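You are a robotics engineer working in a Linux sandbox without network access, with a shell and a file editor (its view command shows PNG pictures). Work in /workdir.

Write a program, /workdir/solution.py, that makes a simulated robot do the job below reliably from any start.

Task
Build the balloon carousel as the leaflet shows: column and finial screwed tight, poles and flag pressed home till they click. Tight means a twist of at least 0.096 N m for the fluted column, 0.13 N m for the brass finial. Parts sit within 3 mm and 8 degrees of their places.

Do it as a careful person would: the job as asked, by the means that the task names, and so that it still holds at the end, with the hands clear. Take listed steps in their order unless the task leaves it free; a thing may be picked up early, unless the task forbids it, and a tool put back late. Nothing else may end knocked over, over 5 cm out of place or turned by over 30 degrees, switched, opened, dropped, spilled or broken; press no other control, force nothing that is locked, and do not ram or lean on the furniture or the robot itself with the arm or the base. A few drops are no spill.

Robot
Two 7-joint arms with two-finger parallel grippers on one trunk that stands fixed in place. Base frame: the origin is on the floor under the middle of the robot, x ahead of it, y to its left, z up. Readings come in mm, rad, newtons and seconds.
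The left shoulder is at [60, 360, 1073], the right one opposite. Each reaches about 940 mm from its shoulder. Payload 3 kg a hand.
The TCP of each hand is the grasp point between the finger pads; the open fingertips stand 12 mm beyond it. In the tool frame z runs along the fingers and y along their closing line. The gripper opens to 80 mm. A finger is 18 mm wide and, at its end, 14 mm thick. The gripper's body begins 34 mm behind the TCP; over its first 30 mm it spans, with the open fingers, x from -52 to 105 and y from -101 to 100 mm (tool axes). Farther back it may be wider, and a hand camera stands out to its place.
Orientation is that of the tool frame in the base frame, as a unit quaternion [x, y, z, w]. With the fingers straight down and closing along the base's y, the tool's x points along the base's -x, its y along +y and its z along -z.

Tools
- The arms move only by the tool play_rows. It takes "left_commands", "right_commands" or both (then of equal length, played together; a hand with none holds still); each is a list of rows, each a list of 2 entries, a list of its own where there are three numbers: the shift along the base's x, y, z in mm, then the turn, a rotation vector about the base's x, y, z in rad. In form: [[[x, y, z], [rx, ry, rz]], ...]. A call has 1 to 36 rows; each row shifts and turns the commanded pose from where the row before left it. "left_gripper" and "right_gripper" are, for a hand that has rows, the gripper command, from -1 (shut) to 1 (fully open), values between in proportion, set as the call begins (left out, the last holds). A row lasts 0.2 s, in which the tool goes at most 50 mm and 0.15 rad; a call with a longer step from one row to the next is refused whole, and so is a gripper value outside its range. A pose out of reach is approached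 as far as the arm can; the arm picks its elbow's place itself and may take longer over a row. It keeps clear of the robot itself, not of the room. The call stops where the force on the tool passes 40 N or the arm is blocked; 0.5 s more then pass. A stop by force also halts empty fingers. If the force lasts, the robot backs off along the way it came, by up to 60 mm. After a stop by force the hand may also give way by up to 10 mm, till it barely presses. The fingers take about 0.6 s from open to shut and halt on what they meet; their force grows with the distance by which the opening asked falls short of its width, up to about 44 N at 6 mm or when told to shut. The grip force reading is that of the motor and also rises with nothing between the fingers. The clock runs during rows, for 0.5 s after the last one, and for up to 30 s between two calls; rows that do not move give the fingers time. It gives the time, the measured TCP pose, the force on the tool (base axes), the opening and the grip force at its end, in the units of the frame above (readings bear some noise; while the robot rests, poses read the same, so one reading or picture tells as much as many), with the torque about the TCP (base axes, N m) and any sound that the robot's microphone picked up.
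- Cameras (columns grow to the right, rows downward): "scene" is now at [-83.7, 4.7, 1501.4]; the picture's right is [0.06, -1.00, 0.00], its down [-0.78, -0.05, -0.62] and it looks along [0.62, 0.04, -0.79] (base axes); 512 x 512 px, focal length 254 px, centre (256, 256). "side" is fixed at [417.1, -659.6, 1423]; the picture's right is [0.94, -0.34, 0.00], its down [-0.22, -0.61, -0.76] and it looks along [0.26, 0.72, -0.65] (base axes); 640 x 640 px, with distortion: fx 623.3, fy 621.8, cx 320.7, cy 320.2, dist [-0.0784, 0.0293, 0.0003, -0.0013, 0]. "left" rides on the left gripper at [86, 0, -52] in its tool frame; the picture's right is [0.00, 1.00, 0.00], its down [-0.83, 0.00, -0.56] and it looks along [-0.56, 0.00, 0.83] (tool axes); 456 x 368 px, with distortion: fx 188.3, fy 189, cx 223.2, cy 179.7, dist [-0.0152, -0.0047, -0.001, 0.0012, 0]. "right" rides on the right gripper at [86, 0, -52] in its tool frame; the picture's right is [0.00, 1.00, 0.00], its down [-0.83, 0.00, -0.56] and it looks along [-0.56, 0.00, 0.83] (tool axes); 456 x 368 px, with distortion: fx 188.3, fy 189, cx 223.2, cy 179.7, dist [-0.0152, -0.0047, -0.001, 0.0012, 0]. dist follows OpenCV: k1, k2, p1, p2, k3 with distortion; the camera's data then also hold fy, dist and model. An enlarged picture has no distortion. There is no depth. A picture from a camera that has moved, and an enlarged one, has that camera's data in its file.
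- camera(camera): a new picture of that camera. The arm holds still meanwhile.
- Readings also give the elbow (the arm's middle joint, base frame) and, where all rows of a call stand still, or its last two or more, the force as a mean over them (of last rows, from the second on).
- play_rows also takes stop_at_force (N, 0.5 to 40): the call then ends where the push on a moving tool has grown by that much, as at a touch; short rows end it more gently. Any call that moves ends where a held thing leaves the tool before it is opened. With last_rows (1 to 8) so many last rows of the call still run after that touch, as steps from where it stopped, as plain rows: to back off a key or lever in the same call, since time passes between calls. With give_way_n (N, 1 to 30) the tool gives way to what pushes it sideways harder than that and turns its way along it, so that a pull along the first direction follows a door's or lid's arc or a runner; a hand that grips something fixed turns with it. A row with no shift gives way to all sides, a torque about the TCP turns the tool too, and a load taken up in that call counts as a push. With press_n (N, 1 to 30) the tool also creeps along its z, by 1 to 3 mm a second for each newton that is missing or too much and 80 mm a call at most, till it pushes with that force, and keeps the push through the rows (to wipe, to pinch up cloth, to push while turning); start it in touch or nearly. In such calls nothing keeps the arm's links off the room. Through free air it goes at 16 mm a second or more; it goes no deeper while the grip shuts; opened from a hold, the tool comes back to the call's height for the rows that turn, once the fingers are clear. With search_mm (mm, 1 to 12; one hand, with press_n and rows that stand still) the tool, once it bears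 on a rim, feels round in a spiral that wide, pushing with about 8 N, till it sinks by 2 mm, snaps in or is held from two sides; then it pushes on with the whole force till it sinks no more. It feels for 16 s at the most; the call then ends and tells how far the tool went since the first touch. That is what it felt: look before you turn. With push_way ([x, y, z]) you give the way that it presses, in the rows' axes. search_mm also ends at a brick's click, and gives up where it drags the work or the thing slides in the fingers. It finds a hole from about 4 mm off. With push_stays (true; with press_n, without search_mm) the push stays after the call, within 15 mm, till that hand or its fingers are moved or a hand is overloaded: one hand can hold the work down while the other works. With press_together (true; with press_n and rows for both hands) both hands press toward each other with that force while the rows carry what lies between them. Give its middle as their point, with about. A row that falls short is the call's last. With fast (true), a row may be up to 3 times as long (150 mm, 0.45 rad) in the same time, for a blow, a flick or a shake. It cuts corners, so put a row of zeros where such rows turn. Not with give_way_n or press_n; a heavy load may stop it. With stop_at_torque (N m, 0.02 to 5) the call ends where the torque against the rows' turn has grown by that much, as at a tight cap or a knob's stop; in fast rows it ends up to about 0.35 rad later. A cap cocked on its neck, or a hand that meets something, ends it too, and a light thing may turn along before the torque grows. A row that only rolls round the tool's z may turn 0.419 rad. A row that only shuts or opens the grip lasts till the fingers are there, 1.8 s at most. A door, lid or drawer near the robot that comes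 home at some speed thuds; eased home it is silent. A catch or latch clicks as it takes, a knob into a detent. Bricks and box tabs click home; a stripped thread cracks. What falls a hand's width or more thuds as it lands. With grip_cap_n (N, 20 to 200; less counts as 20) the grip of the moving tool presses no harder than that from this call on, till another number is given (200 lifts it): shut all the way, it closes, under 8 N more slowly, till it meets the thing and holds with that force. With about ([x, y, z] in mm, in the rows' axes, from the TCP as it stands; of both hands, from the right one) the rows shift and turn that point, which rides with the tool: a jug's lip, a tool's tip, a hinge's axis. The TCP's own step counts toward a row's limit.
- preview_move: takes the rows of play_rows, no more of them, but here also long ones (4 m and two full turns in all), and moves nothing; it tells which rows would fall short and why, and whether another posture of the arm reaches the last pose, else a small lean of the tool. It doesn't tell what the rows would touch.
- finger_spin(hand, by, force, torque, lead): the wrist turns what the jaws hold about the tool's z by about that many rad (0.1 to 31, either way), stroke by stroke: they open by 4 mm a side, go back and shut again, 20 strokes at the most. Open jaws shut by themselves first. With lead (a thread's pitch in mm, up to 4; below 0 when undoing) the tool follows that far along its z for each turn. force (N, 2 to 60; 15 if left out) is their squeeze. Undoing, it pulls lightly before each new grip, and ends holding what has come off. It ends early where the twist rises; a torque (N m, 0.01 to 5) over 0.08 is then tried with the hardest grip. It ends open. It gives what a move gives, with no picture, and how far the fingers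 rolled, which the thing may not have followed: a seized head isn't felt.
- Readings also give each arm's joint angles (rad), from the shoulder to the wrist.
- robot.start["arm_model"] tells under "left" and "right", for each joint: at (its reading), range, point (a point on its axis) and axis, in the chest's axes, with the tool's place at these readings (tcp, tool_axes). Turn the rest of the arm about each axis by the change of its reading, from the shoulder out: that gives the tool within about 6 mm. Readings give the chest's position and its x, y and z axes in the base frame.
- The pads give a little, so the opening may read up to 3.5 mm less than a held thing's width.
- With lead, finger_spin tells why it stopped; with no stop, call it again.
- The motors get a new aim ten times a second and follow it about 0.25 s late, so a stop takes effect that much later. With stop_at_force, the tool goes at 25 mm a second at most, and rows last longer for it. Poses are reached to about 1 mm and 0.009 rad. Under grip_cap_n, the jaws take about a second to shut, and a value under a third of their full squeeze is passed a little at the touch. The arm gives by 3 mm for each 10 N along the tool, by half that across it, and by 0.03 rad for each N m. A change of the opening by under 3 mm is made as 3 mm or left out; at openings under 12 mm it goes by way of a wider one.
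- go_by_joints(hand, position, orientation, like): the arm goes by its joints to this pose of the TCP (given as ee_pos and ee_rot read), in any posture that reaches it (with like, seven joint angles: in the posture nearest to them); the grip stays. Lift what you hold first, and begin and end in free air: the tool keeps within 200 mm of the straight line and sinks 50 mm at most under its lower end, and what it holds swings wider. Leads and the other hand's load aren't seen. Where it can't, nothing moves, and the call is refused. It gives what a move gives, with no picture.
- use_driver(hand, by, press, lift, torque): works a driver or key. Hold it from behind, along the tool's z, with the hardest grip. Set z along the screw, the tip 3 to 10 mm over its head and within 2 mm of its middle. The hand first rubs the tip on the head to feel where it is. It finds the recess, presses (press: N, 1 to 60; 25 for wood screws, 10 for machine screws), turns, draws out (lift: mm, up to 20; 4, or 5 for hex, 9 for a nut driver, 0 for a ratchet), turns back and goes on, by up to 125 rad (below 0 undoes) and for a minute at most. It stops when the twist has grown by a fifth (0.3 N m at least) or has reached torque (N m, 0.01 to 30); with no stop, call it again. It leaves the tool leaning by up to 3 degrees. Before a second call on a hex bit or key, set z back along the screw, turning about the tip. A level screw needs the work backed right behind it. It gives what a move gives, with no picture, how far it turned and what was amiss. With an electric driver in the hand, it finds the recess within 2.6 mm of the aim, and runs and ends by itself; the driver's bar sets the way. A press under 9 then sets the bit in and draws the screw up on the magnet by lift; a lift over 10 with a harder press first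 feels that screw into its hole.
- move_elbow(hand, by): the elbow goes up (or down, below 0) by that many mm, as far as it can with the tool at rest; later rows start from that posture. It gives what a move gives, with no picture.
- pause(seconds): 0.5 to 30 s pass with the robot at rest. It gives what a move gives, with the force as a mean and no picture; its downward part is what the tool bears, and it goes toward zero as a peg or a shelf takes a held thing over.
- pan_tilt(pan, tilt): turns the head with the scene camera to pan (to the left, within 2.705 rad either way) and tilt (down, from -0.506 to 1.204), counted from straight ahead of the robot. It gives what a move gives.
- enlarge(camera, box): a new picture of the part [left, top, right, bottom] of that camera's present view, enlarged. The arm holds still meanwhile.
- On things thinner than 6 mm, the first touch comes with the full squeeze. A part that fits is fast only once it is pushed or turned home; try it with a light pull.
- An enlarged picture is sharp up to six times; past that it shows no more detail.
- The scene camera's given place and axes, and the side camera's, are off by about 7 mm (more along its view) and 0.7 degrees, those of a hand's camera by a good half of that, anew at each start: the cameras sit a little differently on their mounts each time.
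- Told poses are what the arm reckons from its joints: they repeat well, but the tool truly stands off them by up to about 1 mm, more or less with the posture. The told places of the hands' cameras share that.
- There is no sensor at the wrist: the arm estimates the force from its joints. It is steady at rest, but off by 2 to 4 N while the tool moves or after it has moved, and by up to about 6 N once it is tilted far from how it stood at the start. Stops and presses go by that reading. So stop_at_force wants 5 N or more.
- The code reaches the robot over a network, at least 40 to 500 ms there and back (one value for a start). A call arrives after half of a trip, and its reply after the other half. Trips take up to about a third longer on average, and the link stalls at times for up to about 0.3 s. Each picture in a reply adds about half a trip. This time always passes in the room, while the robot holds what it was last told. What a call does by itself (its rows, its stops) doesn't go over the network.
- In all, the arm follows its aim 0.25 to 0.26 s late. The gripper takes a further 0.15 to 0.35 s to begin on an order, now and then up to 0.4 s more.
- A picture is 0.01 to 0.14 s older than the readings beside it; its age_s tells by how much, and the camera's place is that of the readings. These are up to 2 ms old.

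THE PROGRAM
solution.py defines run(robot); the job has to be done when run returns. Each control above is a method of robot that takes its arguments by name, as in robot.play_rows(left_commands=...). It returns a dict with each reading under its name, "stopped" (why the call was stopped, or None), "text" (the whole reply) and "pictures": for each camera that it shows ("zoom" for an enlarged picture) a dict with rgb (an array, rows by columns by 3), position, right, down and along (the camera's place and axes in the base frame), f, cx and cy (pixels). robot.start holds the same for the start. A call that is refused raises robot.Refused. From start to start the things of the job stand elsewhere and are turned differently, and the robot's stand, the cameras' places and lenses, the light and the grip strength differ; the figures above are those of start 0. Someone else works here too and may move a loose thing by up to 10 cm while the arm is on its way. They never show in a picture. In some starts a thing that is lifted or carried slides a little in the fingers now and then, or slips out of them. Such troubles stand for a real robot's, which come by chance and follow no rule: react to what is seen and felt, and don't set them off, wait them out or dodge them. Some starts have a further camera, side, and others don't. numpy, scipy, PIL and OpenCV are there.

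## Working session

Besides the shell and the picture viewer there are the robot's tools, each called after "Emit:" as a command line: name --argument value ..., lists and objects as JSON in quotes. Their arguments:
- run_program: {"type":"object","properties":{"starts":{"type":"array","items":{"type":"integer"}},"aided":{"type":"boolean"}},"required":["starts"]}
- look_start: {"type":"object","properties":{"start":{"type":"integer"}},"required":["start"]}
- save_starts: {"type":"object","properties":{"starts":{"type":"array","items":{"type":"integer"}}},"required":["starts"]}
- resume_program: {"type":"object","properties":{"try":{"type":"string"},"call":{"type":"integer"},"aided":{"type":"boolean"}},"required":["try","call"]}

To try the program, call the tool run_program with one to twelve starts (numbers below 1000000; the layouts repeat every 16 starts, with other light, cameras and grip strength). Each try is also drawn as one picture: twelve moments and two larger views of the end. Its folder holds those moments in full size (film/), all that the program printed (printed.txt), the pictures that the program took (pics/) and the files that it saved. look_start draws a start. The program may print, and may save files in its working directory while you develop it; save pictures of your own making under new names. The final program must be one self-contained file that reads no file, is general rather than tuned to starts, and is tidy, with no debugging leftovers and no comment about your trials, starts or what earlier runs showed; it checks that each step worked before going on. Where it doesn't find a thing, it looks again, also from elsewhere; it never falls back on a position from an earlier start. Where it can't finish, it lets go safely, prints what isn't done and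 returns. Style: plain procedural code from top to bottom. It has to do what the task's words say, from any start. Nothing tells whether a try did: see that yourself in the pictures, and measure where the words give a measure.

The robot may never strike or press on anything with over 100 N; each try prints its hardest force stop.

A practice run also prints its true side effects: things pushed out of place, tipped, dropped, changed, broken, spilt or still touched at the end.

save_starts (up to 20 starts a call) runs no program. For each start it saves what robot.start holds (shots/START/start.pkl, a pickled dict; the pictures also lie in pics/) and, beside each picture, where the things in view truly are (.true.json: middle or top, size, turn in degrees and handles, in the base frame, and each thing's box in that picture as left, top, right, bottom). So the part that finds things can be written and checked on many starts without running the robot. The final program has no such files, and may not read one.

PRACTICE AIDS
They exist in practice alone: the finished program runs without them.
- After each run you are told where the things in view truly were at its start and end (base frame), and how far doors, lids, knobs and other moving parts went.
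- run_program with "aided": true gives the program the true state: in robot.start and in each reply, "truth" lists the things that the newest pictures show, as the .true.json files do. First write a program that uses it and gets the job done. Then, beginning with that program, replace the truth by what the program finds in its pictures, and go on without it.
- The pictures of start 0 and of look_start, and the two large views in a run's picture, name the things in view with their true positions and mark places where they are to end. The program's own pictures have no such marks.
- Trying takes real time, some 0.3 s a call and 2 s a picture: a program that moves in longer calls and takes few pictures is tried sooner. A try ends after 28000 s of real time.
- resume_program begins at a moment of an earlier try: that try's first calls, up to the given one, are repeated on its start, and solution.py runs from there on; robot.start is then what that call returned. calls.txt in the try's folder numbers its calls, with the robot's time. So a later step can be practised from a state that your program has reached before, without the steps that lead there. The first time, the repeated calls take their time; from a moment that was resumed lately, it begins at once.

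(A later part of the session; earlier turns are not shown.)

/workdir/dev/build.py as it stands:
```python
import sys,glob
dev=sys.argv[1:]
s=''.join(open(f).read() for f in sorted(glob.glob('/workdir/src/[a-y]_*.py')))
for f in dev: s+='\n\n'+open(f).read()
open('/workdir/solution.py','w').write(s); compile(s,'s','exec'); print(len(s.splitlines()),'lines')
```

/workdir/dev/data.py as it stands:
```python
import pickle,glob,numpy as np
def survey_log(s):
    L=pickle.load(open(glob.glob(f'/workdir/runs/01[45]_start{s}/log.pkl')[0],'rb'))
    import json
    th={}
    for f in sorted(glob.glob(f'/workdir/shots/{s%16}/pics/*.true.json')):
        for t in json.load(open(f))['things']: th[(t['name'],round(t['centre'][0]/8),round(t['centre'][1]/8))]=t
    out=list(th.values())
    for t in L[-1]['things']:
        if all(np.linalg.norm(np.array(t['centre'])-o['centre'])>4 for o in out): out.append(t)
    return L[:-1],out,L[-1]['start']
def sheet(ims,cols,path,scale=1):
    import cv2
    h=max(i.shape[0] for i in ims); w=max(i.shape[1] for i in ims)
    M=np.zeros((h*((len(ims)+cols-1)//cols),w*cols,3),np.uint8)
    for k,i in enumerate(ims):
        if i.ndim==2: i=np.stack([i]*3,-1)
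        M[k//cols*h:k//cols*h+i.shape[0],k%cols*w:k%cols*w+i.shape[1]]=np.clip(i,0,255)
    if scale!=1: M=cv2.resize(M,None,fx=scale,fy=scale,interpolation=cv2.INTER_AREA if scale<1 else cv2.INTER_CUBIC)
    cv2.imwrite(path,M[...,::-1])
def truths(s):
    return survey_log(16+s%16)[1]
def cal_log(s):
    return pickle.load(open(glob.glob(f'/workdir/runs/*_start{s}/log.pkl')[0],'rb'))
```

```bash
cd /workdir; cat src/e_arms.py; cat dev/x_trace.py dev/x_resume.py dev/x_go.py dev/fake.py; cat /tmp/tt3.py; cat /tmp/h4.py
```

```text
# ---------------------------------------------------------------- the arms

ELBOW_IN = np.array([-0.2, 0.2, 1, 0, 0, 0, 0])  # a change of the joints that swings an arm away from the wall


def other(hand):
    return HANDS[1 - HANDS.index(hand)]


def sense_of(hand):
    """1 for the right arm, and -1 for the left, which is its mirror image."""
    return np.sign(arms[hand]["axis"][0, 2])


def toward_shoulder(hand, places):
    return unit((arms[hand]["point"][0] - places) * [1, 1, 0])


def read_arms(start):
    chest = (np.array(start["chest position"]), np.array(start["chest axes"]).T)
    for hand in HANDS:
        model = {key: np.array(value, float) for key, value in start["arm_model"][hand].items()}
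        arms[hand] = dict(at=model["at"], range=model["range"], point=place_points(chest, model["point"]),
                          axis=unit(model["axis"] @ chest[1].T),
                          tool=compose(chest, (model["tcp"], turn(turn_vector(model["tool_axes"].T)))))


def arm_chain(hand, joints):
    """For many sets of joint angles: the tool's poses, and a point on each joint's axis and that axis."""
    arm = arms[hand]
    link, points, axes = (np.zeros((len(joints), 3)), np.tile(LEVEL, (len(joints), 1, 1))), [], []
    for point, axis, angle in zip(arm["point"], arm["axis"], (joints - arm["at"]).T):
        points.append(link[0] + link[1] @ point)
        axes.append(link[1] @ axis)
        turned = link[1] @ turn(np.outer(angle, axis))
        link = (points[-1] - turned @ point, turned)
    return compose(link, arm["tool"]), np.stack(points, 1), np.stack(axes, 1)


def solve_joints(hand, poses, joints):
    """Joint angles that reach the poses, sought from the given ones with the elbow's swivel kept; and which do."""
    low, high = arms[hand]["range"].T + [[0.08], [-0.08]]
    low[3], low[6], high[6] = 0.6, low[6] + 0.14, high[6] - 0.14
    joints, active = joints.copy(), np.arange(len(joints))
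    for _ in range(25):
        tool, points, axes = arm_chain(hand, joints[active])
        miss = np.concatenate([(poses[0][active] - tool[0]) / 300,
                               turn_vector(poses[1][active] @ tool[1].transpose(0, 2, 1))], 1)
        slopes = np.concatenate([np.cross(axes, tool[0][:, None] - points) / 300, axes], 2)
        slopes[:, 2] = 0
        damped = slopes.transpose(0, 2, 1) @ slopes + 1e-3 * np.eye(6)
        step = (slopes @ np.linalg.solve(damped, miss[..., None]))[..., 0]
        joints[active] += step / np.maximum(1, np.abs(step[:, :6]).max(1, keepdims=True) / 0.4)
        joints[:, :6] = np.clip(joints[:, :6], low[:6], high[:6])
        active = active[np.abs(miss).max(1) > 1e-3]
        if not len(active):
            break
    middle = (low[6] + high[6]) / 2
    joints[:, 6] = wrap(joints[:, 6] - middle) + middle
    reached = (joints[:, 6] > low[6]) & (joints[:, 6] < high[6])
    reached[active] = False
    return joints, reached


def arm_balls(hand, joints):
    """An arm from its shoulder to its flange as balls, for many postures."""
    tool, points, axes = arm_chain(hand, joints)
    shoulder, upper, elbow, wrist = (points[:, joint] for joint in (0, 2, 3, 5))
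    hinge, side, fingers = axes[:, 3], axes[:, 5] * sense_of(hand), tool[1][:, :, 2]
    back = axes[:, 4] * np.sign((axes[:, 4] * (elbow - wrist)).sum(1, keepdims=True))
    balls = [(shoulder + 0.7 * (upper - shoulder), 65), (elbow + 52 * hinge, 65), (elbow - 52 * hinge, 65),
             (wrist + 330 * back, 62), (wrist + 260 * back, 60), (wrist + 180 * back + 45 * side, 50),
             (wrist + 95 * back + 75 * side, 48), (wrist + 80 * side, 56), (wrist - 5 * side, 54),
             (tool[0] - 245 * fingers, 50), (tool[0] - 200 * fingers, 50), (tool[0] - 140 * fingers, 52)]
    return np.stack([np.column_stack([centre, np.full(len(centre), radius)]) for centre, radius in balls], 1)


def obstacles(hand, near, reach, skip):
    """The parts, the leaflets, the boards' rims and the other arm as balls, as far as they are near some places."""
    balls = [known_balls(skip), state["sheet"], state["rims"]]
    if other(hand) not in skip:
        gripper = np.array([[0, -65, -65], [0, 0, -65], [0, 65, -65], [85, 0, -65], [0, 0, -15]])
        balls.append(np.column_stack([place_points(tool_pose(other(hand)), gripper), np.full(len(gripper), 68)]))
        balls.append(arm_balls(other(hand), joints_of(other(hand))[None])[0] + [0, 0, 0, 15])
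    balls = np.concatenate(balls)
    return balls[cKDTree(near.reshape(-1, 3)).query(balls[:, :3])[0] < reach + balls[:, 3]]


def ball_gap(balls, others):
    """For each set of balls, the least gap to other balls and to the wall."""
    gap = state["wall"] - (balls[..., 1] + balls[..., 3]).max(1)
    for ball in balls.transpose(1, 0, 2) if len(others) else ():
        gap = np.minimum(gap, (cdist(ball[:, :3], others[:, :3]) - others[:, 3]).min(1) - ball[:, 3])
    return gap


def hand_gap(hand, tool, opening, skip=()):
    """For many poses of the tool, the least gap between the hand and anything else."""
    boxes = hand_boxes(opening)
    corners = place_points(tool, np.concatenate([grid(*zip(low, high)) for low, high in boxes]))
    over = corners[..., 2] - state["table"] - on_map(state["heights"], corners)
    gap = np.minimum(2 * over.min(1), state["wall"] - corners[..., 1].max(1))
    balls = obstacles(hand, tool[0], 185, skip).astype(np.float32)
    if len(balls):
        local = ((balls[:, :3] - tool[0][:, None]) @ tool[1]).astype(np.float32)
        for low, high in boxes.astype(np.float32):
            outside = local - np.clip(local, low, high)
            gap = np.minimum(gap, (np.sqrt(np.einsum("nmi,nmi->nm", outside, outside)) - balls[:, 3]).min(1))
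    return gap


def arm_gap(hand, joints, skip=()):
    """For many postures, the least gap between the arm and anything else, less a margin."""
    balls = arm_balls(hand, joints)
    over = (balls[..., 2] - balls[..., 3]).min(1) - state["table"] - 30
    return np.minimum(ball_gap(balls, obstacles(hand, balls[..., :3], 110, skip)), over) - 6


def load_gap(hand, tool):
    """For many poses of the tool, the least gap between the part that it holds and anything else."""
    balls = balls_at(kind_of(load["name"]), compose(tool, load["pose"]))
    over = balls[..., 2] - balls[..., 3] - state["table"] - on_map(state["heights"], balls[..., :3])
    return np.minimum(ball_gap(balls, obstacles(hand, balls[..., :3], 50, [])), over.min(1))


def rank_postures(hand, tool, opening, skip=(), least=2.0):
    """For many poses of the tool, the best posture of the arm and its cost, which is infinite where there is none."""
    gap = hand_gap(hand, tool, opening, skip)
    shoulder = arms[hand]["point"][0]
    free = np.flatnonzero((gap > least) & (np.linalg.norm(tool[0] - shoulder, axis=1) < 1000))
    best, costs = np.zeros((len(gap), 7)), np.full(len(gap), np.inf)
    for swivel in (0.0, -0.5, 0.5, -1.0) if len(free) else ():
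        seeds = np.tile([0, 0.5, swivel, 1.7, 0, 1.0, 0], (len(free), 1))
        bearing = np.arctan2(*(tool[0][free] - shoulder)[:, 1::-1].T)
        seeds[:, 0] = bearing * sense_of(hand) - 0.7 * swivel
        joints, reached = solve_joints(hand, (tool[0][free], tool[1][free]), seeds)
        room = np.minimum(arm_gap(hand, joints, skip), 40)
        slack = np.abs(joints[..., None] - arms[hand]["range"]).min((1, 2))
        cost = (0.3 * abs(swivel) + 5 / np.maximum(room, 0.1) + 5 / np.minimum(gap[free], 25)
                + 3 * np.maximum(0.5 - slack, 0) + 3 * np.maximum(0.9 - joints[:, 3], 0)
                + 5 * np.maximum(0.4 - joints[:, 5], 0) + 0.3 * np.maximum(np.abs(joints[:, 4]) - 1, 0)
                + np.abs(joints - joints_of(hand)) @ [0, 0, 0.2, 0, 0, 0, 0.04])
        better = reached & (room > 0) & (cost < costs[free])
        best[free[better]], costs[free[better]] = joints[better], cost[better]
    return best, costs


def rank_descents(hand, tool, hover, opening, skip):
    """For many poses of the tool, the posture from which to come straight down on each, and its cost."""
    joints, costs = rank_postures(hand, tool, opening, skip)
    good = np.flatnonzero(np.isfinite(costs))
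    if len(good):
        low, hover = (tool[0][good], tool[1][good]), np.broadcast_to(hover, costs.shape)[good, None]
        above, clear = solve_joints(hand, raised(low, hover), joints[good])
        clear &= (arm_gap(hand, above, skip) > 0) & (np.abs(above - joints[good]).max(1) < 0.8)
        for share in np.arange(1, 7) / 6:
            clear &= hand_gap(hand, raised(low, share * hover), opening, skip) > 2
        joints[good], costs[good[~clear]] = above, np.inf
    return joints, costs


def whim(costs):
    """Chance costs that grow with each setback, so that a choice that failed is not made again and again."""
    return state["doubt"] * state["dice"].random(len(costs))


def cheapest(costs, count):
    return [choice for choice in np.argsort(costs)[:count] if np.isfinite(costs[choice])]


def between(start, end):
    """Postures on the straight way between two, at short steps."""
    return np.linspace(start, end, 2 + int(np.abs((end - start) * [1, 1, 1, 1, 0.5, 0.5, 0.3]).max() / 0.012))


def route(hand, goal):
    """Postures that lead up, across and down again to a goal without touching anything; None if there are none."""
    def gaps(joints):
        tool = arm_chain(hand, joints)[0]
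        gap = hand_gap(hand, tool, opening_of(hand))
        return np.minimum(gap, load_gap(hand, tool)) if holds(hand) else gap

    def clear(path, margin):
        return all(arm_gap(hand, part).min() > min(margin / 2 + 2, arm_room) and gaps(part).min() > margin
                   for part in (path[::5], path))

    arm_room = arm_gap(hand, np.array([joints_of(hand), goal])).min() - 1
    lifts = np.array([0, 20, 45, 75, 110, 150, 200, 260])
    ladders = []
    for end in (joints_of(hand), goal):
        ends = np.tile(end, (len(lifts), 1))
        place, axes = arm_chain(hand, ends)[0]
        inward = toward_shoulder(hand, place) * np.maximum(lifts - 110, 0)[:, None] * 0.5
        rungs = solve_joints(hand, (place + np.outer(lifts, UP) + inward, axes), ends)[0]
        rungs[:, 6] = end[6] + wrap(rungs[:, 6] - end[6])
        gap = gaps(rungs)
        usable = np.logical_and.accumulate((gap > min(gap[0] - 3, 5)) & (arm_gap(hand, rungs) > min(arm_room, 3)))
        ladders.append(list(zip(lifts[usable], rungs[usable])))
    ways = sorted(((up + down + 500 * bend, start, end, bend) for up, start in ladders[0] for down, end in ladders[1]
                   for bend in (0, 0.3, 0.6, 1.0)), key=lambda way: way[0])
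    for margin in (18, 8, 3):
        for _, start, end, bend in ways:
            way = [start, (start + end) / 2 + bend * ELBOW_IN, end] if bend else [start, end]
            path = np.concatenate([between(*leg) for leg in zip(way, way[1:])])[::2]
            place = arm_chain(hand, path)[0][0]
            high = np.linalg.norm((place[0] - place[-1])[:2]) < 70 or place[:, 2].min() > state["table"] + 185
            if (high or holds(hand) or margin < 8) and clear(path, margin):
                return [joints_of(hand), *way, goal]
    return None


# ---------------------------------------------------------------- moving

STILL = [[0.0, 0.0, 0.0], [0.0, 0.0, 0.0]]


def listen(reply):
    """Note whether the last thing heard was a part clicking home or coming loose again."""
    for sound in re.findall("snap|click|pop", " ".join(re.findall("heard:.*", reply.get("text", "")))):
        state["clicked"] = sound != "pop"
    return reply


def note(reply):
    state["reading"] = listen(reply)
    return reply


def tool_pose(hand):
    reading = state["reading"]
    return np.array(reading[f"{hand}_ee_pos"]), Rotation.from_quat(reading[f"{hand}_ee_rot"]).as_matrix()


def joints_of(hand):
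    return np.array(state["reading"][f"{hand}_joint angles"])


def opening_of(hand):
    return state["reading"][f"{hand}_opening"]


def holds(hand):
    return load.get("hand") == hand


def play(robot, hand, rows, **options):
    return note(robot.play_rows(**{f"{hand}_commands": np.asarray(rows, float).tolist()}, **options))


def grip(robot, hand, opening, **options):
    """Drive the jaws to an opening, and tell the one that they come to."""
    play(robot, hand, [STILL], **{f"{hand}_gripper": float(np.clip(opening / 40 - 1, -1, 1))}, **options)
    return opening_of(hand)


def shift(robot, hand, way, swing=(0, 0, 0), step=20, **options):
    """Shift and turn the tool along a straight line."""
    count = int(np.clip(np.ceil(max(np.linalg.norm(way) / step, np.linalg.norm(swing) / 0.12)), 1, 36))
    return play(robot, hand, [[np.divide(way, count), np.divide(swing, count)]] * count, **options)


def move(robot, hand, pose, **options):
    place, axes = tool_pose(hand)
    return shift(robot, hand, pose[0] - place, turn_vector(pose[1] @ axes.T), **options)


def go_by_joints(robot, hand, joints):
    place, axes = arm_chain(hand, joints[None])[0]
    return note(robot.go_by_joints(hand=hand, position=place[0].tolist(),
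                                   orientation=Rotation.from_matrix(axes[0]).as_quat().tolist(),
                                   like=np.clip(joints, *arms[hand]["range"].T).tolist()))


def rows_through(places, axes):
    """The rows that lead from each of many poses to the next."""
    return np.stack([np.diff(places, axis=0), turn_vector(axes[1:] @ axes[:-1].transpose(0, 2, 1))], 1)


def sweep(robot, hand, start, end):
    """Follow the straight way between two postures gently, by rows."""
    place, axes = arm_chain(hand, between(start, end))[0]
    steps = (np.linalg.norm(rows_through(place, axes), axis=2) / [30, 0.1]).max(1)
    gone = np.r_[0, np.cumsum(steps)]
    picks = np.minimum(np.searchsorted(gone, np.linspace(0, gone[-1], 2 + int(gone[-1]))[1:]), len(gone) - 1)
    now = tool_pose(hand)
    place, axes = np.concatenate([[now[0]], place[picks]]), np.concatenate([[now[1]], axes[picks]])
    return play(robot, hand, rows_through(place, axes))


def travel(robot, hand, goal):
    """Take an arm to a posture, up and down by rows and across by its joints; tells whether there was a way."""
    way = route(hand, goal) or []
    for leg, (start, end) in enumerate(zip(way, way[1:])):
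        size = (np.abs(end - start) * [1, 1, 1, 1, 0.6, 0.6, 0.3]).max()
        gentle = leg in (0, len(way) - 2) or size < 0.06
        stops = np.linspace(start, end, 2 + int(size))
        for first, last in zip(stops, stops[1:]) if size > 0.002 else ():
            try:
                reply = sweep(robot, hand, first, last) if gentle else go_by_joints(robot, hand, last)
            except robot.Refused:
                return False
            if reply["stopped"]:
                raise Setback(reply["stopped"])
    return bool(way)


def reach_one(robot, hand, tool, extra=0.0):
    """Bring a hand to the handiest of many poses; tells whether it can reach one."""
    joints, costs = rank_postures(hand, tool, opening_of(hand), least=8)
    return any(travel(robot, hand, joints[choice]) for choice in cheapest(costs + extra, 8))


def park(robot, hand):
    """Take an arm back from the table, out of the other one's way."""
    places = grid([340, 400, 460, 520, 580], [160, 210, 260, 320, 380], [1160])
    extra = (places[:, 0] - 1.5 * places[:, 1]) / 150
    places[:, 1] *= np.sign(arms[hand]["point"][0, 1])
    extra += 9 * (places[:, 1] > state["wall"] - 215)
    if tool_pose(hand)[0][2] < 1150:
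        reach_one(robot, hand, (places, np.tile(FINGERS_DOWN, (len(places), 1, 1))), extra)


def take_turn(robot, hand):
    """Give a hand the room to itself, and reckon heights as its arm does."""
    park(robot, other(hand))
    state["table"] = state["levels"].get(hand, state["table"])
import time as _t, pickle as _p, functools as _f, traceback as _tb, builtins as _b
np.set_printoptions(suppress=True,linewidth=200,precision=2)
_T0=_t.time(); _R={}
def _log(*a):
    with open('trace.txt','a') as f: _b.print(*a,file=f)
def print(*a):
    _log('>>>>>>',*a); _R['said']=_R.get('said',0)+1
    if _R['said']<6 or not str(a[0]).startswith('Looking'): _b.print(str(a[0])[:110])
def _short(x):
    if isinstance(x,dict): return '{..}'
    if isinstance(x,tuple) and len(x)==2 and isinstance(x[1],np.ndarray) and x[1].shape==(3,3):
        return f"<{x[0].round(1)} h{np.degrees(heading(x[1])):.0f} t{np.degrees(tilt(x[1])):.1f}>"
    if isinstance(x,(tuple,)): return '('+','.join(_short(y) for y in x)+')'
    if isinstance(x,list): return f'[{len(x)}]'
    if isinstance(x,np.ndarray): return str(x.round(2)) if x.size<8 else f'arr{x.shape}'
    if isinstance(x,(float,np.floating)): return f'{x:.2f}'
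    if isinstance(x,(str,int,bool,np.integer,np.bool_)) or x is None: return str(x)
    return ''
_D=[0]
def _wrap(name,after=None,only=None):
    if name not in globals(): return
    f=globals()[name]
    def g(*a,**k):
        if only and _R.get('stack',[''])[-1] not in only: return f(*a,**k)
        _R.setdefault('stack',['']).append(name); _D[0]+=1; out='!'
        try:
            r=f(*a,**k); out=_short(r); return r
        except Exception as ex:
            if not isinstance(ex,Setback) and not getattr(ex,'told',0):
                _log(_tb.format_exc()); ex.told=1
            raise
        finally:
            _D[0]-=1; _R['stack'].pop()
            try: extra=after(*a) if after else ''
            except Exception as ex: extra='?'
            _log(f"{state['reading']['time']:6.0f} {_R.get('n',0):4d} "+' '*_D[0]+name,' '.join(s for s in map(_short,a) if s),' '.join(f'{x}={_short(y)}' for x,y in k.items()),'->',out,extra)
    globals()[name]=g
def _force(r,h,*a): return f"z {tool_pose(h)[0].round(1)} F {state['reading'][h+'_force']} op {opening_of(h)} clicked {state['clicked']}"
_wrap('take_stock',lambda *a:'\n'+'\n'.join(f'      {n} {_short(p)}' for n,p in things.items())+f"\n      levels {[round(float(v),1) for v in state['levels'].values()]} wall {state['wall']:.0f} offs {[(o*[1,1,1,1e3,1e3,1e3]).round(1) for o in state['offset'].values()]}")
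for n in ('fit_part','bring_base_near','clear_the_way','shift_aside','look_closely','come_down_on','run_down','look_at_seat','look_at_tip','carry','lay_down','calibrate','tighten','gauge','base_turn','shows_in_place','put_back','find_base','back_off','finish','put_on','push_out'): _wrap(n)
_wrap('locate',lambda v,n:_short(things[n]))
_wrap('pick_up',lambda *a:load and f"{load['hand']} w {load['width']} slant {np.degrees(slant_of(load['pose'])):.0f} {_short(load['pose'])}")
_wrap('look_at_load',lambda *a:_short(load['pose'])+_short(load_pose()))
_wrap('fit_load')
_wrap('look_at_base',lambda *a:_short(things['base']))
_wrap('inspect',lambda r,h,n,*a:_short(seats.get(n)))
_wrap('fit',only=('gauge','look_at_tip','look_at_base','shows_in_place'))
_wrap('search',only=('locate','take_stock'))
_wrap('lower',_force); _wrap('press',_force)
class _Robot:
    def __init__(s,r): s.r=r; s.start=r.start; s.Refused=r.Refused
    def __getattr__(s,n):
        def call(**k):
            _R['n']=_R.get('n',0)+1
            rec=dict(n=_R['n'],name=n,args=k,stack=list(_R.get('stack',[])))
            try: out=getattr(s.r,n)(**k)
            except s.Refused as ex:
                _log('            *** REFUSED',_R['n'],n,str(ex)[:200]); _p.dump(dict(rec,refused=str(ex)),open('calls.pkl','ab')); _R['n']-=1; raise
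            _p.dump(dict(rec,out={a:b for a,b in out.items() if a!='pictures'}),open('calls.pkl','ab'))
            lines=[l[:90] for l in out['text'].split('\n') if l.startswith(('heard','stopped')) and 'changed by as much as was asked' not in l and 'rose to the torque' not in l]
            if n=='finger_spin': lines+=[str(out['time'])]+[l for l in out['text'].split('\n') if 'rolled' in l or 'rose' in l]
            if n=='go_by_joints':
                d=np.array(out[k['hand']+'_joint angles'])-k['like']
                if np.abs(d).max()>0.15: lines+=['posture off by '+str(d.round(2))]
            if lines: _log('            ***',_R['n'],n,lines)
            return out
        return call
def _keep(name):
    _p.dump((_R.get('n',0),name,{k:v for k,v in state.items() if k!='views'},dict(arms),dict(things),dict(seats),dict(load)),open(f"ck_{_R.get('n',0):04d}_{name.replace(' ','')}.pkl",'wb'))
_fit_part=fit_part
def fit_part(robot,name):
    _keep(name); return _fit_part(robot,name)
_put_on=put_on
def put_on(robot,name):
    _keep('put'+name); return _put_on(robot,name)
_back_off=back_off
def back_off(robot):
    _keep('setback'); return _back_off(robot)
_run=run
def run(robot):
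    _run(_Robot(robot))
    _keep('end')
    print(f'real {_t.time()-_T0:.0f} cpu {_t.process_time():.0f}')
def _resume(robot,run,call):
    import glob
    n,name,st,ar,th,se,lo=_p.load(open(glob.glob(f'/workdir/runs/{run}/ck_{call:04d}_*.pkl')[0],'rb'))
    for a,b in ((state,st),(arms,ar),(things,th),(seats,se),(load,lo)): a.clear(); a.update(b)
    state.setdefault('rims',np.zeros((0,4))); note(robot.pause(seconds=0.5))
    return name
def _go_on(robot,run,call,last=None):
    robot=_Robot(robot); _R['n']=call
    name=_resume(robot,run,call)
    todo=[s for s in STEPS[STEPS.index(state['step']):]] if name=='setback' else list(STEPS[STEPS.index(name.replace('put','')):])
    if last: todo=todo[:todo.index(last)+1]
    attempt,failures=int(name=='setback'),0
    while todo and failures<PATIENCE:
        try:
            if attempt:
                back_off(robot); take_stock(robot,attempt)
            while todo:
                state['step']=todo[0]; fit_part(robot,todo[0]); todo.pop(0); failures,state['doubt']=0,0.0
        except Exception as trouble:
            print(f'Looking again: {trouble}.'); attempt,failures=attempt+1,failures+1; state['doubt']+=0.7
    finish(robot); print('left',todo)
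exec(open('/workdir/dev/vt.py').read())
# a kinematic stand-in for the robot, to check plans without the simulator
class Fake:
    def __init__(s,start): s.start=start; s.r=dict(start); s.n=0; s.say=True
    def set(s,h,q):
        p,R=arm_chain(h,q[None])[0]; s.r=dict(s.r); s.r[h+'_joint angles']=q; s.r[h+'_ee_pos']=p[0]; s.r[h+'_ee_rot']=Rotation.from_matrix(R[0]).as_quat(); return s.r
    def go_by_joints(s,hand,position,orientation,like):
        if s.say: print('  gbj',hand,np.round(position),np.round(like,2))
        return s.set(hand,np.array(like))
    def play_rows(s,**k):
        h='left' if 'left_commands' in k else 'right'; rows=np.array(k[h+'_commands']); q=joints_of(h)[None]; p,R=tool_pose(h)
        for d,w in rows: p=p+d; R=turn(w)@R; q=solve_joints(h,(p[None],R[None]),q)[0]
        if s.say and rows.any(): print('  rows',h,len(rows),p.round())
        if h+'_gripper' in k: s.r=dict(s.r); s.r[h+'_opening']=40*(k[h+'_gripper']+1)
        return s.set(h,q[0])
def load_cal(s):
    cal=pickle.load(open('/tmp/cal.pkl','rb')); D=cal_log(s); r=Fake(dict(D['start'],pictures=None)); begin(r); state['white']={}
    for h in HANDS: b,state['offset'][h],state['white'][h]=cal[s,h]
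    things['base']=((cal[s,'left'][0][0]+b[0])/2,b[1]); state['table']=things['base'][0][2]
    return r,D['V'],D['C'],truths(s)
def load_ck(run,call):
    f=glob.glob(f'/workdir/runs/{run}/ck_{call:04d}_*.pkl')[0]
    n,name,st,ar,th,se,lo=pickle.load(open(f,'rb'))
    for a,b in ((state,st),(arms,ar),(things,th),(seats,se),(load,lo)): a.clear(); a.update(b)
    state.setdefault('rims',np.zeros((0,4)))
    return Fake(state['reading']),name
def pic(run,n):
    import json
    f=sorted(glob.glob(f'/workdir/runs/{run}/pics/*_zoom.png'),key=lambda s:int(s.split('/')[-1].split('_')[0]))[n]; d=json.load(open(f[:-3]+'json')); d['rgb']=cv2.imread(f)[...,::-1].copy(); return d
def pic_at(run,call):
    """the zoom picture taken by a call"""
    L=[l.split() for l in open(f'/workdir/runs/{run}/calls.txt')]
    k=[int(l[0]) for l in L if l[-1]=='enlarge'].index(call)
    return pic(run,k)
from calls import calls
def view_at(run,n):
    """the view taken by a call, with the opening of that time"""
    C=[c for c in calls(run) if 'out' in c and c['n']<=n]; h=C[-1]['args']['camera']
    op=[c['out'][h+'_opening'] for c in C if h+'_opening' in c['out']]
    return make_view(h,pic_at(run,n),op[-1] if op else 80.)
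import glob,re,os,sys
part=sys.argv[1]
for f in sorted(glob.glob('/workdir/runs/0*/trace.txt')):
    run=f.split('/')[-2]
    if int(run[:3])<20: continue
    L=[re.sub(r' +',' ',l.strip()) for l in open(f)]
    for i,l in enumerate(L):
        if f'put_on {part}' in l:
            j=i
            while j>0 and not (f'pick_up {part}' in L[j]): j-=1
            if j==0: continue
            seg=L[j:i]
            lows=[s.split('-> ')[1].split()[0] for s in seg if ' lower ' in s]
            loads=[re.search(r'None (<.*?>)',s).group(1) for s in seg if 'look_at_load -> None' in s]
            m=re.search(r'True (\w+) w ([\d.]+) slant (\S+) (<.*?>)',L[j])
            if m and (len(sys.argv)<3 or m.group(3)!='0'): print(run,m.group(1)[0],m.group(2),m.group(3),m.group(4),'|',loads[-1] if loads else '',lows,l.split('->')[1])
exec(open('/workdir/dev/fake.py').read())
import json
run='044_start86'
E_=[c['n'] for c in calls(run) if c['name']=='enlarge' and 'out' in c]
def pic_at(run,call): return pic(run,E_.index(call))
def sh(p): return f"{p[0].round(1)} z{p[1][:,2].round(2)} t{np.degrees(tilt(p[1])):.1f}"
load_ck(run,637); ims=[]; name='flag'
for n in (645,680):
    v=view_at(run,n); p,s=fit_load(v,True); print(sh(p),s,camera_pose(v)[0],camera_pose(v)[1][:,2]); ims.append(draw(v,[('flag',p,name)],1))
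    v=view_at(run,n+1); ims.append(draw(v,[('canopy',things['canopy'],'canopy')],1))
    v=view_at(run,n+2); ims.append(draw(v,[('finial',things['finial'],'finial')],1))
sheet(ims,3,'/tmp/v.png')
```

```bash
cd /workdir; python3 /tmp/tt3.py flag s | cut -c1-220; cat dev/vt.py | head -60
```

```text
027_start60 l 12.2 -66 <[ 5.2 -0. 13.3] h84 t113.9> | <[ 3.3 0.1 13.5] h84 t113.5> ['3.02']  None
027_start61 l 12.2 -55 <[ 2.5 0.1 13.7] h82 t125.3> | <[ 2.6 -0. 14.6] h81 t125.9> ['1.45']  None
027_start62 l 12.1 -45 <[ 1.9 -0.1 15.9] h98 t135.5> | <[ 3.1 -0. 14.8] h98 t135.6> ['1.02']  None
027_start63 l 12.1 -55 <[ 3.9 -0. 13.7] h81 t124.8> | <[ 3. 0.1 14. ] h81 t125.4> ['1.04']  None
027_start65 l 12.4 77 <[-8.2 -0. 11.8] h-94 t103.3> | <[-10.9 0. 12.2] h-92 t102.1> ['0.41']  None
027_start66 l 12.6 -55 <[ 2.7 0. 14.5] h82 t124.7> | <[ 0.2 -0.1 13.1] h82 t125.2> ['6.87', '7.07', '7.22', '7.07', '7.35', '5.72', '7.19']  !
027_start66 l 12.6 -55 <[ 2.7 0. 14.5] h82 t124.7> | <[ 0.5 -0.1 12.9] h82 t125.7> ['6.87', '7.07', '7.22', '7.07', '7.35', '5.72', '7.19', '7.63', '7.31', '7.22', '7.34', '7.24', '5.44']  None
027_start67 l 12.2 79 <[-10.6 -0. 10.8] h-123 t100.7> | <[-12. 0.3 11.7] h-122 t100.8> ['-0.52']  None
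028_start68 r 12.2 -54 <[ 2.1 0. 14.3] h85 t125.7> | <[ 2. 0. 13.9] h81 t125.8> ['3.23']  None
028_start69 r 12.2 -55 <[ 2.9 0. 14.1] h84 t125.5> | <[ 1.4 0. 14.3] h84 t125.0> ['2.63']  None
028_start70 l 12.5 68 <[-7.3 0. 12.9] h-85 t112.3> | <[-7.2 -0. 12. ] h-84 t113.0> ['1.72']  None
028_start71 l 12.2 -57 <[ 5.4 0. 13.8] h97 t123.4> | <[ 3.4 -0.1 14.5] h90 t123.7> ['0.77']  None
028_start72 l 12.3 79 <[-9.9 -0.1 11.7] h-87 t100.5> | <[-9.8 -0.3 11.6] h-87 t100.9> ['-0.54']  None
028_start73 r 12.5 -46 <[ 0.6 -0. 15.8] h98 t134.2> | <[-3. -0.2 17.9] h103 t142.8> ['8.85', '8.28', '8.42', '1.65']  None
028_start74 l 12.5 -56 <[ 5.5 -0.1 14.7] h98 t123.7> | <[ 3.9 -0. 15.8] h99 t124.1> ['0.94']  None
028_start80 r 12.1 -46 <[ 0.8 -0. 15.5] h99 t134.3> | <[-0.1 0.2 15.6] h97 t134.5> ['1.26']  None
028_start83 l 12.2 78 <[-10.3 -0. 10.8] h-87 t102.2> | <[-11. -0.3 11.4] h-87 t102.0> ['0.56']  None
032_start76 l 12.2 -65 <[ 5.4 0. 12.9] h86 t114.6> | <[ 4.1 0.3 14.8] h85 t113.7> ['1.29']  None
032_start77 l 12.1 -55 <[ 3.1 0. 13.4] h82 t124.8> | <[ 2.2 -0.2 14.8] h86 t124.8> ['1.60']  None
032_start78 l 12.5 -47 <[ 2.5 0. 14. ] h98 t133.4> | <[-0.3 0.3 14.4] h98 t136.9> ['6.83', '6.62', '6.92', '0.83']  None
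032_start79 l 12.2 -55 <[ 2.6 -0. 13.7] h84 t125.3> | <[ 0.8 -0.4 14.5] h81 t125.6> ['2.61']  None
032_start81 l 12.0 76 <[-8.2 0. 12.3] h-95 t104.0> | <[-9.6 0.8 13.2] h-96 t107.5> ['0.05']  None
032_start82 l 12.2 -54 <[ 2.3 0. 13.9] h85 t125.8> | <[ 1.8 0.3 14. ] h84 t125.5> ['1.80']  None
032_start84 l 12.5 -54 <[ 2.6 0. 13.9] h85 t125.9> | <[ 1.7 0.8 14.4] h72 t130.8> ['2.34']  None
032_start85 r 12.6 -46 <[ 1.4 -0. 16. ] h99 t134.1> | <[ 1. -0.2 16.5] h97 t134.8> ['1.58']  None
032_start87 l 12.0 -57 <[ 4.4 -0.1 13.7] h97 t123.3> | <[ 3.9 0.1 15.1] h98 t124.3> ['0.59']  None
032_start88 l 12.2 -56 <[ 5.3 0. 14.6] h98 t123.9> | <[ 4.5 -0.1 16.1] h93 t125.5> ['0.27']  None
032_start91 l 12.5 -78 <[ 9.6 0. 11. ] h93 t101.7> | <[ 7.7 0.1 12.2] h92 t102.5> ['7.35', '8.68', '1.93']  None
044_start86 l 12.4 -45 <[ 1.4 0.1 15.4] h100 t134.6> | <[-1.7 -0.4 16.8] h98 t139.3> ['7.31', '7.55', '7.31', '6.34', '7.53', '7.37', '0.15']  None
import sys,pickle,time; sys.path.insert(0,'/workdir/dev')
from data import *
import glob
for f in sorted(glob.glob('/workdir/src/[a-y]_*.py')): exec(compile(open(f).read(),f,'exec'))
np.set_printoptions(suppress=True,linewidth=200,precision=2)
if 'ground' not in globals():
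    def ground(p): return np.full(len(p),720.)
state.update(offset={h:np.zeros(6) for h in HANDS},white={h:np.array([135.,135,135]) for h in HANDS},table=720.)
def draw(view,items,scale=2,skip=()):
    im=cv2.resize(view['rgb'],None,fx=scale,fy=scale,interpolation=cv2.INTER_CUBIC).copy()
    for it in items:
        kind,pose=it[:2]
        P,u,n,k=seen_edges(view,kind,pose,skip or tuple(it[2:]))
        for x,y in (u+.5)*scale-.5: cv2.circle(im,(int(round(x)),int(round(y))),0 if scale<1.4 else 1,(0,255,255),-1)
    return im
def logview(run,name):
    for e in pickle.load(open(f'/workdir/runs/{run}/log.pkl','rb')):
        if e['name']==name:
            v=make_view(e['hand'],e['pic'],e['read'][e['hand']+'_opening']); v['read']=e['read']; return v
def toolpose(r,h): return np.array(r[h+'_ee_pos']),Rotation.from_quat(r[h+'_ee_rot']).as_matrix()
TN={'base':'carousel base','canopy':'striped canopy','column':'fluted column','pole':'brass pole','balloon':'little balloon','finial':'brass finial','flag':'little flag'}
def err(T,name,pose):
    k=kind_of(name); c=pose[0]+pose[1][:,2]*length_of(k)/2
    if k=='flag': c=c+pose[1][:,0]*6.5
    t=min([t for t in T if t['name']==TN[k]],key=lambda t:np.linalg.norm(t['centre']-c))
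    return c-t['centre'],t
```

```bash
cd /workdir; python3 dev/build.py >/dev/null; python3 /tmp/h4.py; grep -n "flag" runs/044_start86/trace.txt | head -20; sed -n '/fit_part flag/q;p' runs/044_start86/trace.txt | tail -120 | cut -c1-200
```

```text
[653.   35.6 960.6] z[-0.  0.  1.] t0.2 0.02 [747.31  92.41 948.72] [-0.84 -0.51 -0.19]
[655.1  36.6 959.9] z[-0.05 -0.01  1.  ] t2.8 0.02 [749.75  93.61 952.83] [-0.83 -0.51 -0.23]
72:   792  464  search [16] flag arr(351855, 3)  -> (<[813.4 287.5 726.1] h-75 t91.6>,0.51) 
86:      flag <[813.4 287.5 726.1] h-75 t91.6>
102:   858  510  search [16] flag arr(351855, 3)  -> (<[813.7 287.  726.1] h-75 t92.3>,0.52) 
116:      flag <[813.7 287.  726.1] h-75 t92.3>
181:  1156  611   locate [2] flag  -> 2.21 <[812.5 287.5 726.1] h-77 t90.8>
182:  1156  611  look_closely flag  -> None 
183:  1156  611  pick_up flag {..}  -> False {}
184:  1156  611   pick_up flag {..} [-0.8 -0.4  0.   0.4  0.8]  -> False {}
185:  1156  611  shift_aside flag  -> False 
187:  1178  620  push_out flag  -> True 
188:  1182  624    search [2] flag arr(9261, 3)  -> (<[756.  253.8 726. ] h-58 t91.8>,0.70) 
189:  1182  624   locate [2] flag  -> 21.53 <[756.  253.8 726. ] h-58 t91.8>
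190:  1182  624  look_closely flag  -> None 
191:  1191  628   locate [1] flag  -> 0.76 <[756.1 254.6 726. ] h-58 t91.5>
193:  1204  636  pick_up flag {..}  -> True left w 12.4 slant -45 <[ 1.4  0.1 15.4] h100 t134.6>
285:  1284  711  put_on flag  -> None 
289:  1284  713    fit [1] flag <[652.1  35.1 913.4] h-69 t0.0> [1] [6] pivot=0 -> (<[651.9  35.3 913.6] h-77 t0.6>,0.12) 
290:  1284  713   gauge left flag  -> False 
294:  1290  717    fit [1] flag <[653.3  35.6 906.1] h-69 t0.0> [1] [6] pivot=0 -> (<[653.3  35.7 905.4] h-65 t0.7>,0.22) 
295:  1290  717   gauge left flag  -> False 
  1182  624    search [2] flag arr(9261, 3)  -> (<[756.  253.8 726. ] h-58 t91.8>,0.70) 
  1182  624   locate [2] flag  -> 21.53 <[756.  253.8 726. ] h-58 t91.8>
  1182  624  look_closely flag  -> None 
  1191  628   locate [1] flag  -> 0.76 <[756.1 254.6 726. ] h-58 t91.5>
  1201  634   lower left 43.23  -> 4.43 z [746.2 247.7 734.7] F [0.3, 0.4, 1.0] op 27.0 clicked False
  1204  636  pick_up flag {..}  -> True left w 12.4 slant -45 <[ 1.4  0.1 15.4] h100 t134.6>
  1210  639   carry {..}  -> 23 
  1210  640    fit_load {..} False  -> (<[650.1  34.3 961.9] h-68 t4.0>,0.83) 
  1210  640    fit_load {..} True  -> (<[650.1  34.3 961.9] h-68 t4.0>,0.83) 
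  1210  640   look_at_load   -> None <[-1.8 -0.4 16.9] h97 t138.6><[649.7  34.3 960.8] h-68 t4.0>
  1210  641     base_turn [1] 0.60  -> -0.60 
  1210  641     fit [1] canopy <[651.2  35.3 852.9] h-147 t0.0> [1] [6] riders=[0] -> (<[651.6  35.7 853.8] h-146 t0.0>,0.68) 
  1210  641     fit [1] canopy <[651.2  35.3 852.9] h179 t0.0> [1] [6] riders=[0] -> (<[651.6  35.7 853.8] h-146 t0.0>,0.65) 
  1210  641    look_at_base left  -> True <[651.6  35.7 719.8] h-57 t0.0>
  1210  642     fit [1] finial <[651.2  36.1 891.8] h154 t0.0> [1] [6] reaches=(1.50,1,0.60,0.40) -> (<[651.5  36.3 892.1] h154 t0.0>,0.78) 
  1210  642    look_at_tip left finial  -> [651.52  36.31 921.06] 
  1210  642   look_at_seat [  0.   0. 193.]  -> [651.52  36.31 912.82] 
  1214  645    fit_load {..} False  -> (<[651.7  35.8 961.6] h-72 t1.1>,0.81) 
  1214  645    fit_load {..} True  -> (<[651.7  35.8 961.6] h-72 t1.1>,0.81) 
  1214  645   look_at_load   -> None <[-2.3 -0.4 17.2] h100 t139.3><[651.   36.2 961.4] h-72 t1.0>
  1214  646     base_turn [1] 0.60  -> 0.00 
  1214  646     fit [1] canopy <[651.6  35.3 852.9] h-146 t0.0> [1] [6] riders=[0] -> (<[652.   35.7 853.8] h-146 t0.0>,0.69) 
  1214  646    look_at_base left  -> True <[652.   35.7 719.8] h-57 t0.0>
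  1214  647     fit [1] finial <[651.4  35.9 891.8] h154 t0.0> [1] [6] reaches=(1.50,1,0.60,0.40) -> (<[651.6  36.  891.9] h154 t0.0>,0.78) 
  1214  647    look_at_tip left finial  -> [651.63  36.05 920.93] 
  1214  647   look_at_seat [  0.   0. 193.]  -> [651.63  36.05 912.78] 
  1223  653   lower left 11.51 6  -> 7.31 z [662.5  42.3 932.2] F [-0.5, 2.2, -1.1] op 12.4 clicked False
  1225  655    fit_load {..} False  -> (<[652.1  35.9 960.8] h-72 t0.1>,0.82) 
  1225  655    fit_load {..} True  -> (<[653.6  36.7 960.4] h-66 t2.8>,0.83) 
  1225  655   look_at_load   -> None <[-2.2 -0.5 17.1] h99 t139.5><[651.3  36.3 960.4] h-72 t0.2>
  1225  656     base_turn [1] 0.60  -> 0.00 
  1225  656     fit [1] canopy <[651.6  35.3 852.9] h-146 t0.0> [1] [6] riders=[0] -> (<[651.9  35.7 853.7] h-146 t0.0>,0.69) 
  1225  656    look_at_base left  -> True <[652.   35.7 719.7] h-57 t0.0>
  1225  657     fit [1] finial <[651.4  35.9 891.7] h154 t0.0> [1] [6] reaches=(1.50,1,0.60,0.40) -> (<[651.6  36.1 891.8] h154 t0.0>,0.79) 
  1225  657    look_at_tip left finial  -> [651.63  36.11 920.83] 
  1225  657   look_at_seat [  0.   0. 193.]  -> [651.63  36.11 912.67] 
  1231  660   lower left 11.65 6  -> 7.55 z [662.8  42.3 932.3] F [0.3, 1.2, 3.5] op 12.4 clicked False
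  1232  662    fit_load {..} False  -> (<[653.7  37.1 960.5] h-72 t2.2>,0.82) 
  1232  662    fit_load {..} True  -> (<[653.7  37.  960.4] h-66 t2.6>,0.85) 
  1232  662   look_at_load   -> None <[-0.6 -0.4 16.2] h99 t137.3><[653.   37.6 960.1] h-72 t2.1>
  1232  663     base_turn [1] 0.60  -> 0.00 
  1232  663     fit [1] canopy <[651.2  35.7 852.9] h-146 t0.0> [1] [6] riders=[0] -> (<[651.8  35.9 853.6] h-146 t0.0>,0.70) 
  1232  663    look_at_base left  -> True <[651.9  35.8 719.6] h-57 t0.0>
  1232  664     fit [1] finial <[651.3  36.2 891.6] h154 t0.0> [1] [6] reaches=(1.50,1,0.60,0.40) -> (<[651.5  36.3 891.7] h154 t0.0>,0.77) 
  1232  664    look_at_tip left finial  -> [651.45  36.35 920.72] 
  1232  664   look_at_seat [  0.   0. 193.]  -> [651.45  36.35 912.63] 
  1240  668   lower left 11.01 6  -> 7.31 z [662.7  42.8 932. ] F [-1.6, -0.7, 0.0] op 12.4 clicked False
  1241  670    fit_load {..} False  -> (<[652.1  35.3 961.1] h-70 t2.2>,0.81) 
  1241  670    fit_load {..} True  -> (<[652.1  35.3 961.1] h-70 t2.2>,0.81) 
  1241  670   look_at_load   -> None <[-1.8 -0.3 16.8] h98 t139.3><[651.6  35.8 960.6] h-70 t2.0>
  1241  671     base_turn [1] 0.60  -> -0.02 
  1241  671     fit [1] canopy <[651.1  35.1 852.9] h-146 t0.0> [1] [6] riders=[0] -> (<[651.8  35.5 853.9] h-146 t0.0>,0.68) 
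  1241  671    look_at_base left  -> True <[651.8  35.5 719.9] h-57 t0.0>
  1241  672     fit [1] finial <[651.1  35.8 891.9] h154 t0.0> [1] [6] reaches=(1.50,1,0.60,0.40) -> (<[651.6  36.1 892.1] h154 t0.0>,0.81) 
  1241  672    look_at_tip left finial  -> [651.57  36.07 921.12] 
  1241  672   look_at_seat [  0.   0. 193.]  -> [651.57  36.07 912.93] 
  1250  678   lower left 12.24 6  -> 6.34 z [659.7  41.2 931.4] F [-1.4, 0.4, 2.9] op 12.4 clicked False
  1252  680    fit_load {..} False  -> (<[650.3  34.6 960.8] h-72 t0.3>,0.83) 
  1252  680    fit_load {..} True  -> (<[650.3  34.6 960.8] h-72 t0.3>,0.83) 
  1252  680   look_at_load   -> None <[-1.9 -0.3 16.9] h100 t139.5><[649.5  35.1 960.6] h-72 t0.3>
  1252  681     base_turn [1] 0.60  -> 0.00 
  1252  681     fit [1] canopy <[651.4  35.1 852.9] h-146 t0.0> [1] [6] riders=[0] -> (<[652.   35.6 853.7] h-146 t0.0>,0.70) 
  1252  681    look_at_base left  -> True <[651.9  35.6 719.7] h-57 t0.0>
  1252  682     fit [1] finial <[651.2  35.8 891.7] h154 t0.0> [1] [6] reaches=(1.50,1,0.60,0.40) -> (<[651.6  36.  891.8] h154 t0.0>,0.78) 
  1252  682    look_at_tip left finial  -> [651.58  36.02 920.83] 
  1252  682   look_at_seat [  0.   0. 193.]  -> [651.58  36.02 912.71] 
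  1258  685   lower left 11.53 6  -> 7.53 z [663.5  41.1 932.3] F [-1.1, -0.2, 1.6] op 12.4 clicked False
  1260  687    fit_load {..} False  -> (<[653.1  34.4 960.9] h-72 t0.4>,0.84) 
  1260  687    fit_load {..} True  -> (<[653.1  34.4 960.9] h-72 t0.4>,0.84) 
  1260  687   look_at_load   -> None <[-1.7 -0.3 16.8] h100 t139.5><[652.4  34.6 960.4] h-72 t0.4>
  1260  688     base_turn [1] 0.60  -> 0.00 
  1260  688     fit [1] canopy <[651.2  35.2 852.9] h-146 t0.0> [1] [6] riders=[0] -> (<[651.7  35.6 853.7] h-146 t0.0>,0.70) 
  1260  688    look_at_base left  -> True <[651.7  35.6 719.7] h-57 t0.0>
  1260  689     fit [1] finial <[651.   35.9 891.7] h154 t0.0> [1] [6] reaches=(1.50,1,0.60,0.40) -> (<[651.4  36.  891.9] h154 t0.0>,0.79) 
  1260  689    look_at_tip left finial  -> [651.35  36.03 920.89] 
  1260  689   look_at_seat [  0.   0. 193.]  -> [651.35  36.03 912.73] 
  1266  692   lower left 11.87 6  -> 7.37 z [661.8  43.6 932.3] F [-0.8, -0.5, 0.9] op 12.4 clicked False
  1267  694    fit_load {..} False  -> (<[652.9  38.5 960.6] h-73 t2.4>,0.83) 
  1267  694    fit_load {..} True  -> (<[652.9  38.4 960.6] h-65 t2.8>,0.84) 
  1267  694   look_at_load   -> None <[-0.3 -0.3 16. ] h101 t137.3><[652.4  39.2 960.4] h-73 t2.5>
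  1267  695     base_turn [1] 0.60  -> 0.02 
  1267  695     fit [1] canopy <[651.4  35.2 852.9] h-146 t0.0> [1] [6] riders=[0] -> (<[651.9  35.6 853.7] h-146 t0.0>,0.70) 
  1267  695    look_at_base left  -> True <[651.9  35.6 719.7] h-57 t0.0>
  1267  696     fit [1] finial <[651.   35.7 891.7] h154 t0.0> [1] [6] reaches=(1.50,1,0.60,0.40) -> (<[651.5  36.  891.8] h154 t0.0>,0.78) 
  1267  696    look_at_tip left finial  -> [651.48  36.01 920.81] 
  1267  696   look_at_seat [  0.   0. 193.]  -> [651.48  36.01 912.67] 
  1273  701    fit_load {..} False  -> (<[650.7  34.9 961.7] h-69 t2.0>,0.81) 
  1273  701    fit_load {..} True  -> (<[650.7  34.9 961.7] h-69 t2.0>,0.81) 
  1273  701   look_at_load   -> None <[-1.7 -0.4 16.8] h98 t139.3><[650.7  35.9 961.5] h-69 t2.0>
  1273  702     base_turn [1] 0.60  -> 0.00 
  1273  702     fit [1] canopy <[651.2  35.2 852.9] h-146 t0.0> [1] [6] riders=[0] -> (<[651.9  35.5 853.8] h-146 t0.0>,0.69) 
  1273  702    look_at_base left  -> True <[651.9  35.5 719.8] h-57 t0.0>
  1273  703     fit [1] finial <[651.5  35.9 891.8] h154 t0.0> [1] [6] reaches=(1.50,1,0.60,0.40) -> (<[651.6  36.  892. ] h154 t0.0>,0.80) 
  1273  703    look_at_tip left finial  -> [651.64  36.05 920.98] 
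  1273  703   look_at_seat [  0.   0. 193.]  -> [651.64  36.05 912.83] 
  1281  709   lower left 11.35 6  -> 0.15 z [665.8  44.9 925.1] F [0.2, -0.1, 2.9] op 12.4 clicked False
            *** 710 play_rows ['heard: thud']
  1284  711  put_on flag  -> None 
  1284  712     base_turn [1] 0.60  -> 0.02 
  1284  712     fit [1] canopy <[651.5  35.1 852.9] h-146 t0.0> [1] [6] riders=[0] -> (<[651.8  35.5 853.8] h-146 t0.0>,0.70) 
  1284  712    look_at_base left  -> True <[651.8  35.5 719.8] h-57 t0.0>
  1284  713    fit [1] flag <[652.1  35.1 913.4] h-69 t0.0> [1] [6] pivot=0 -> (<[651.9  35.3 913.6] h-77 t0.6>,0.12) 
  1284  713   gauge left flag  -> False 
  1290  716     base_turn [1] 0.60  -> 0.00 
  1290  716     fit [1] canopy <[653.6  36.2 852.9] h-146 t0.0> [1] [6] riders=[0] -> (<[653.6  36.2 853. ] h-146 t0.0>,0.75) 
  1290  716    look_at_base left  -> True <[653.6  36.2 719. ] h-57 t0.0>
  1290  717    fit [1] flag <[653.3  35.6 906.1] h-69 t0.0> [1] [6] pivot=0 -> (<[653.3  35.7 905.4] h-65 t0.7>,0.22) 
  1290  717   gauge left flag  -> False 
  1294  719     base_turn [1] 0.60  -> 0.00 
  1294  719     fit [1] canopy <[653.3  35.5 852.9] h-146 t0.0> [1] [6] riders=[0] -> (<[653.2  35.7 853.2] h-147 t0.0>,0.76) 
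  1294  719    look_at_base left  -> True <[653.3  35.6 719.2] h-57 t0.0>
  1294  720    fit [1] flag <[652.4  35.6 905.8] h-69 t0.0> [1] [6] pivot=0 -> (<[652.5  35.6 905.7] h-70 t0.2>,0.15) 
  1294  720   gauge left flag  -> False 
  1300  722     base_turn [1] 0.60  -> -0.12 
  1300  722     fit [1] canopy <[652.9  36.3 852.9] h-147 t0.0> [1] [6] riders=[0] -> (<[652.9  36.5 852.7] h-146 t0.0>,0.74) 
  1300  722     fit [1] canopy <[652.9  36.3 852.9] h-153 t0.0> [1] [6] riders=[0] -> (<[652.9  36.5 852.7] h-146 t0.0>,0.74) 
  1300  722    look_at_base left  -> True <[652.8  36.5 718.7] h-57 t0.0>
  1300  723    fit [1] flag <[652.9  36.3 910.8] h-69 t0.0> [1] [6] pivot=0 -> (<[653.   36.3 912. ] h-73 t0.1>,0.16) 
  1300  723   gauge left flag  -> False 
  1300  723  inspect left flag  -> ! <[  0.    0.  193.6] h-12 t0.0>
```

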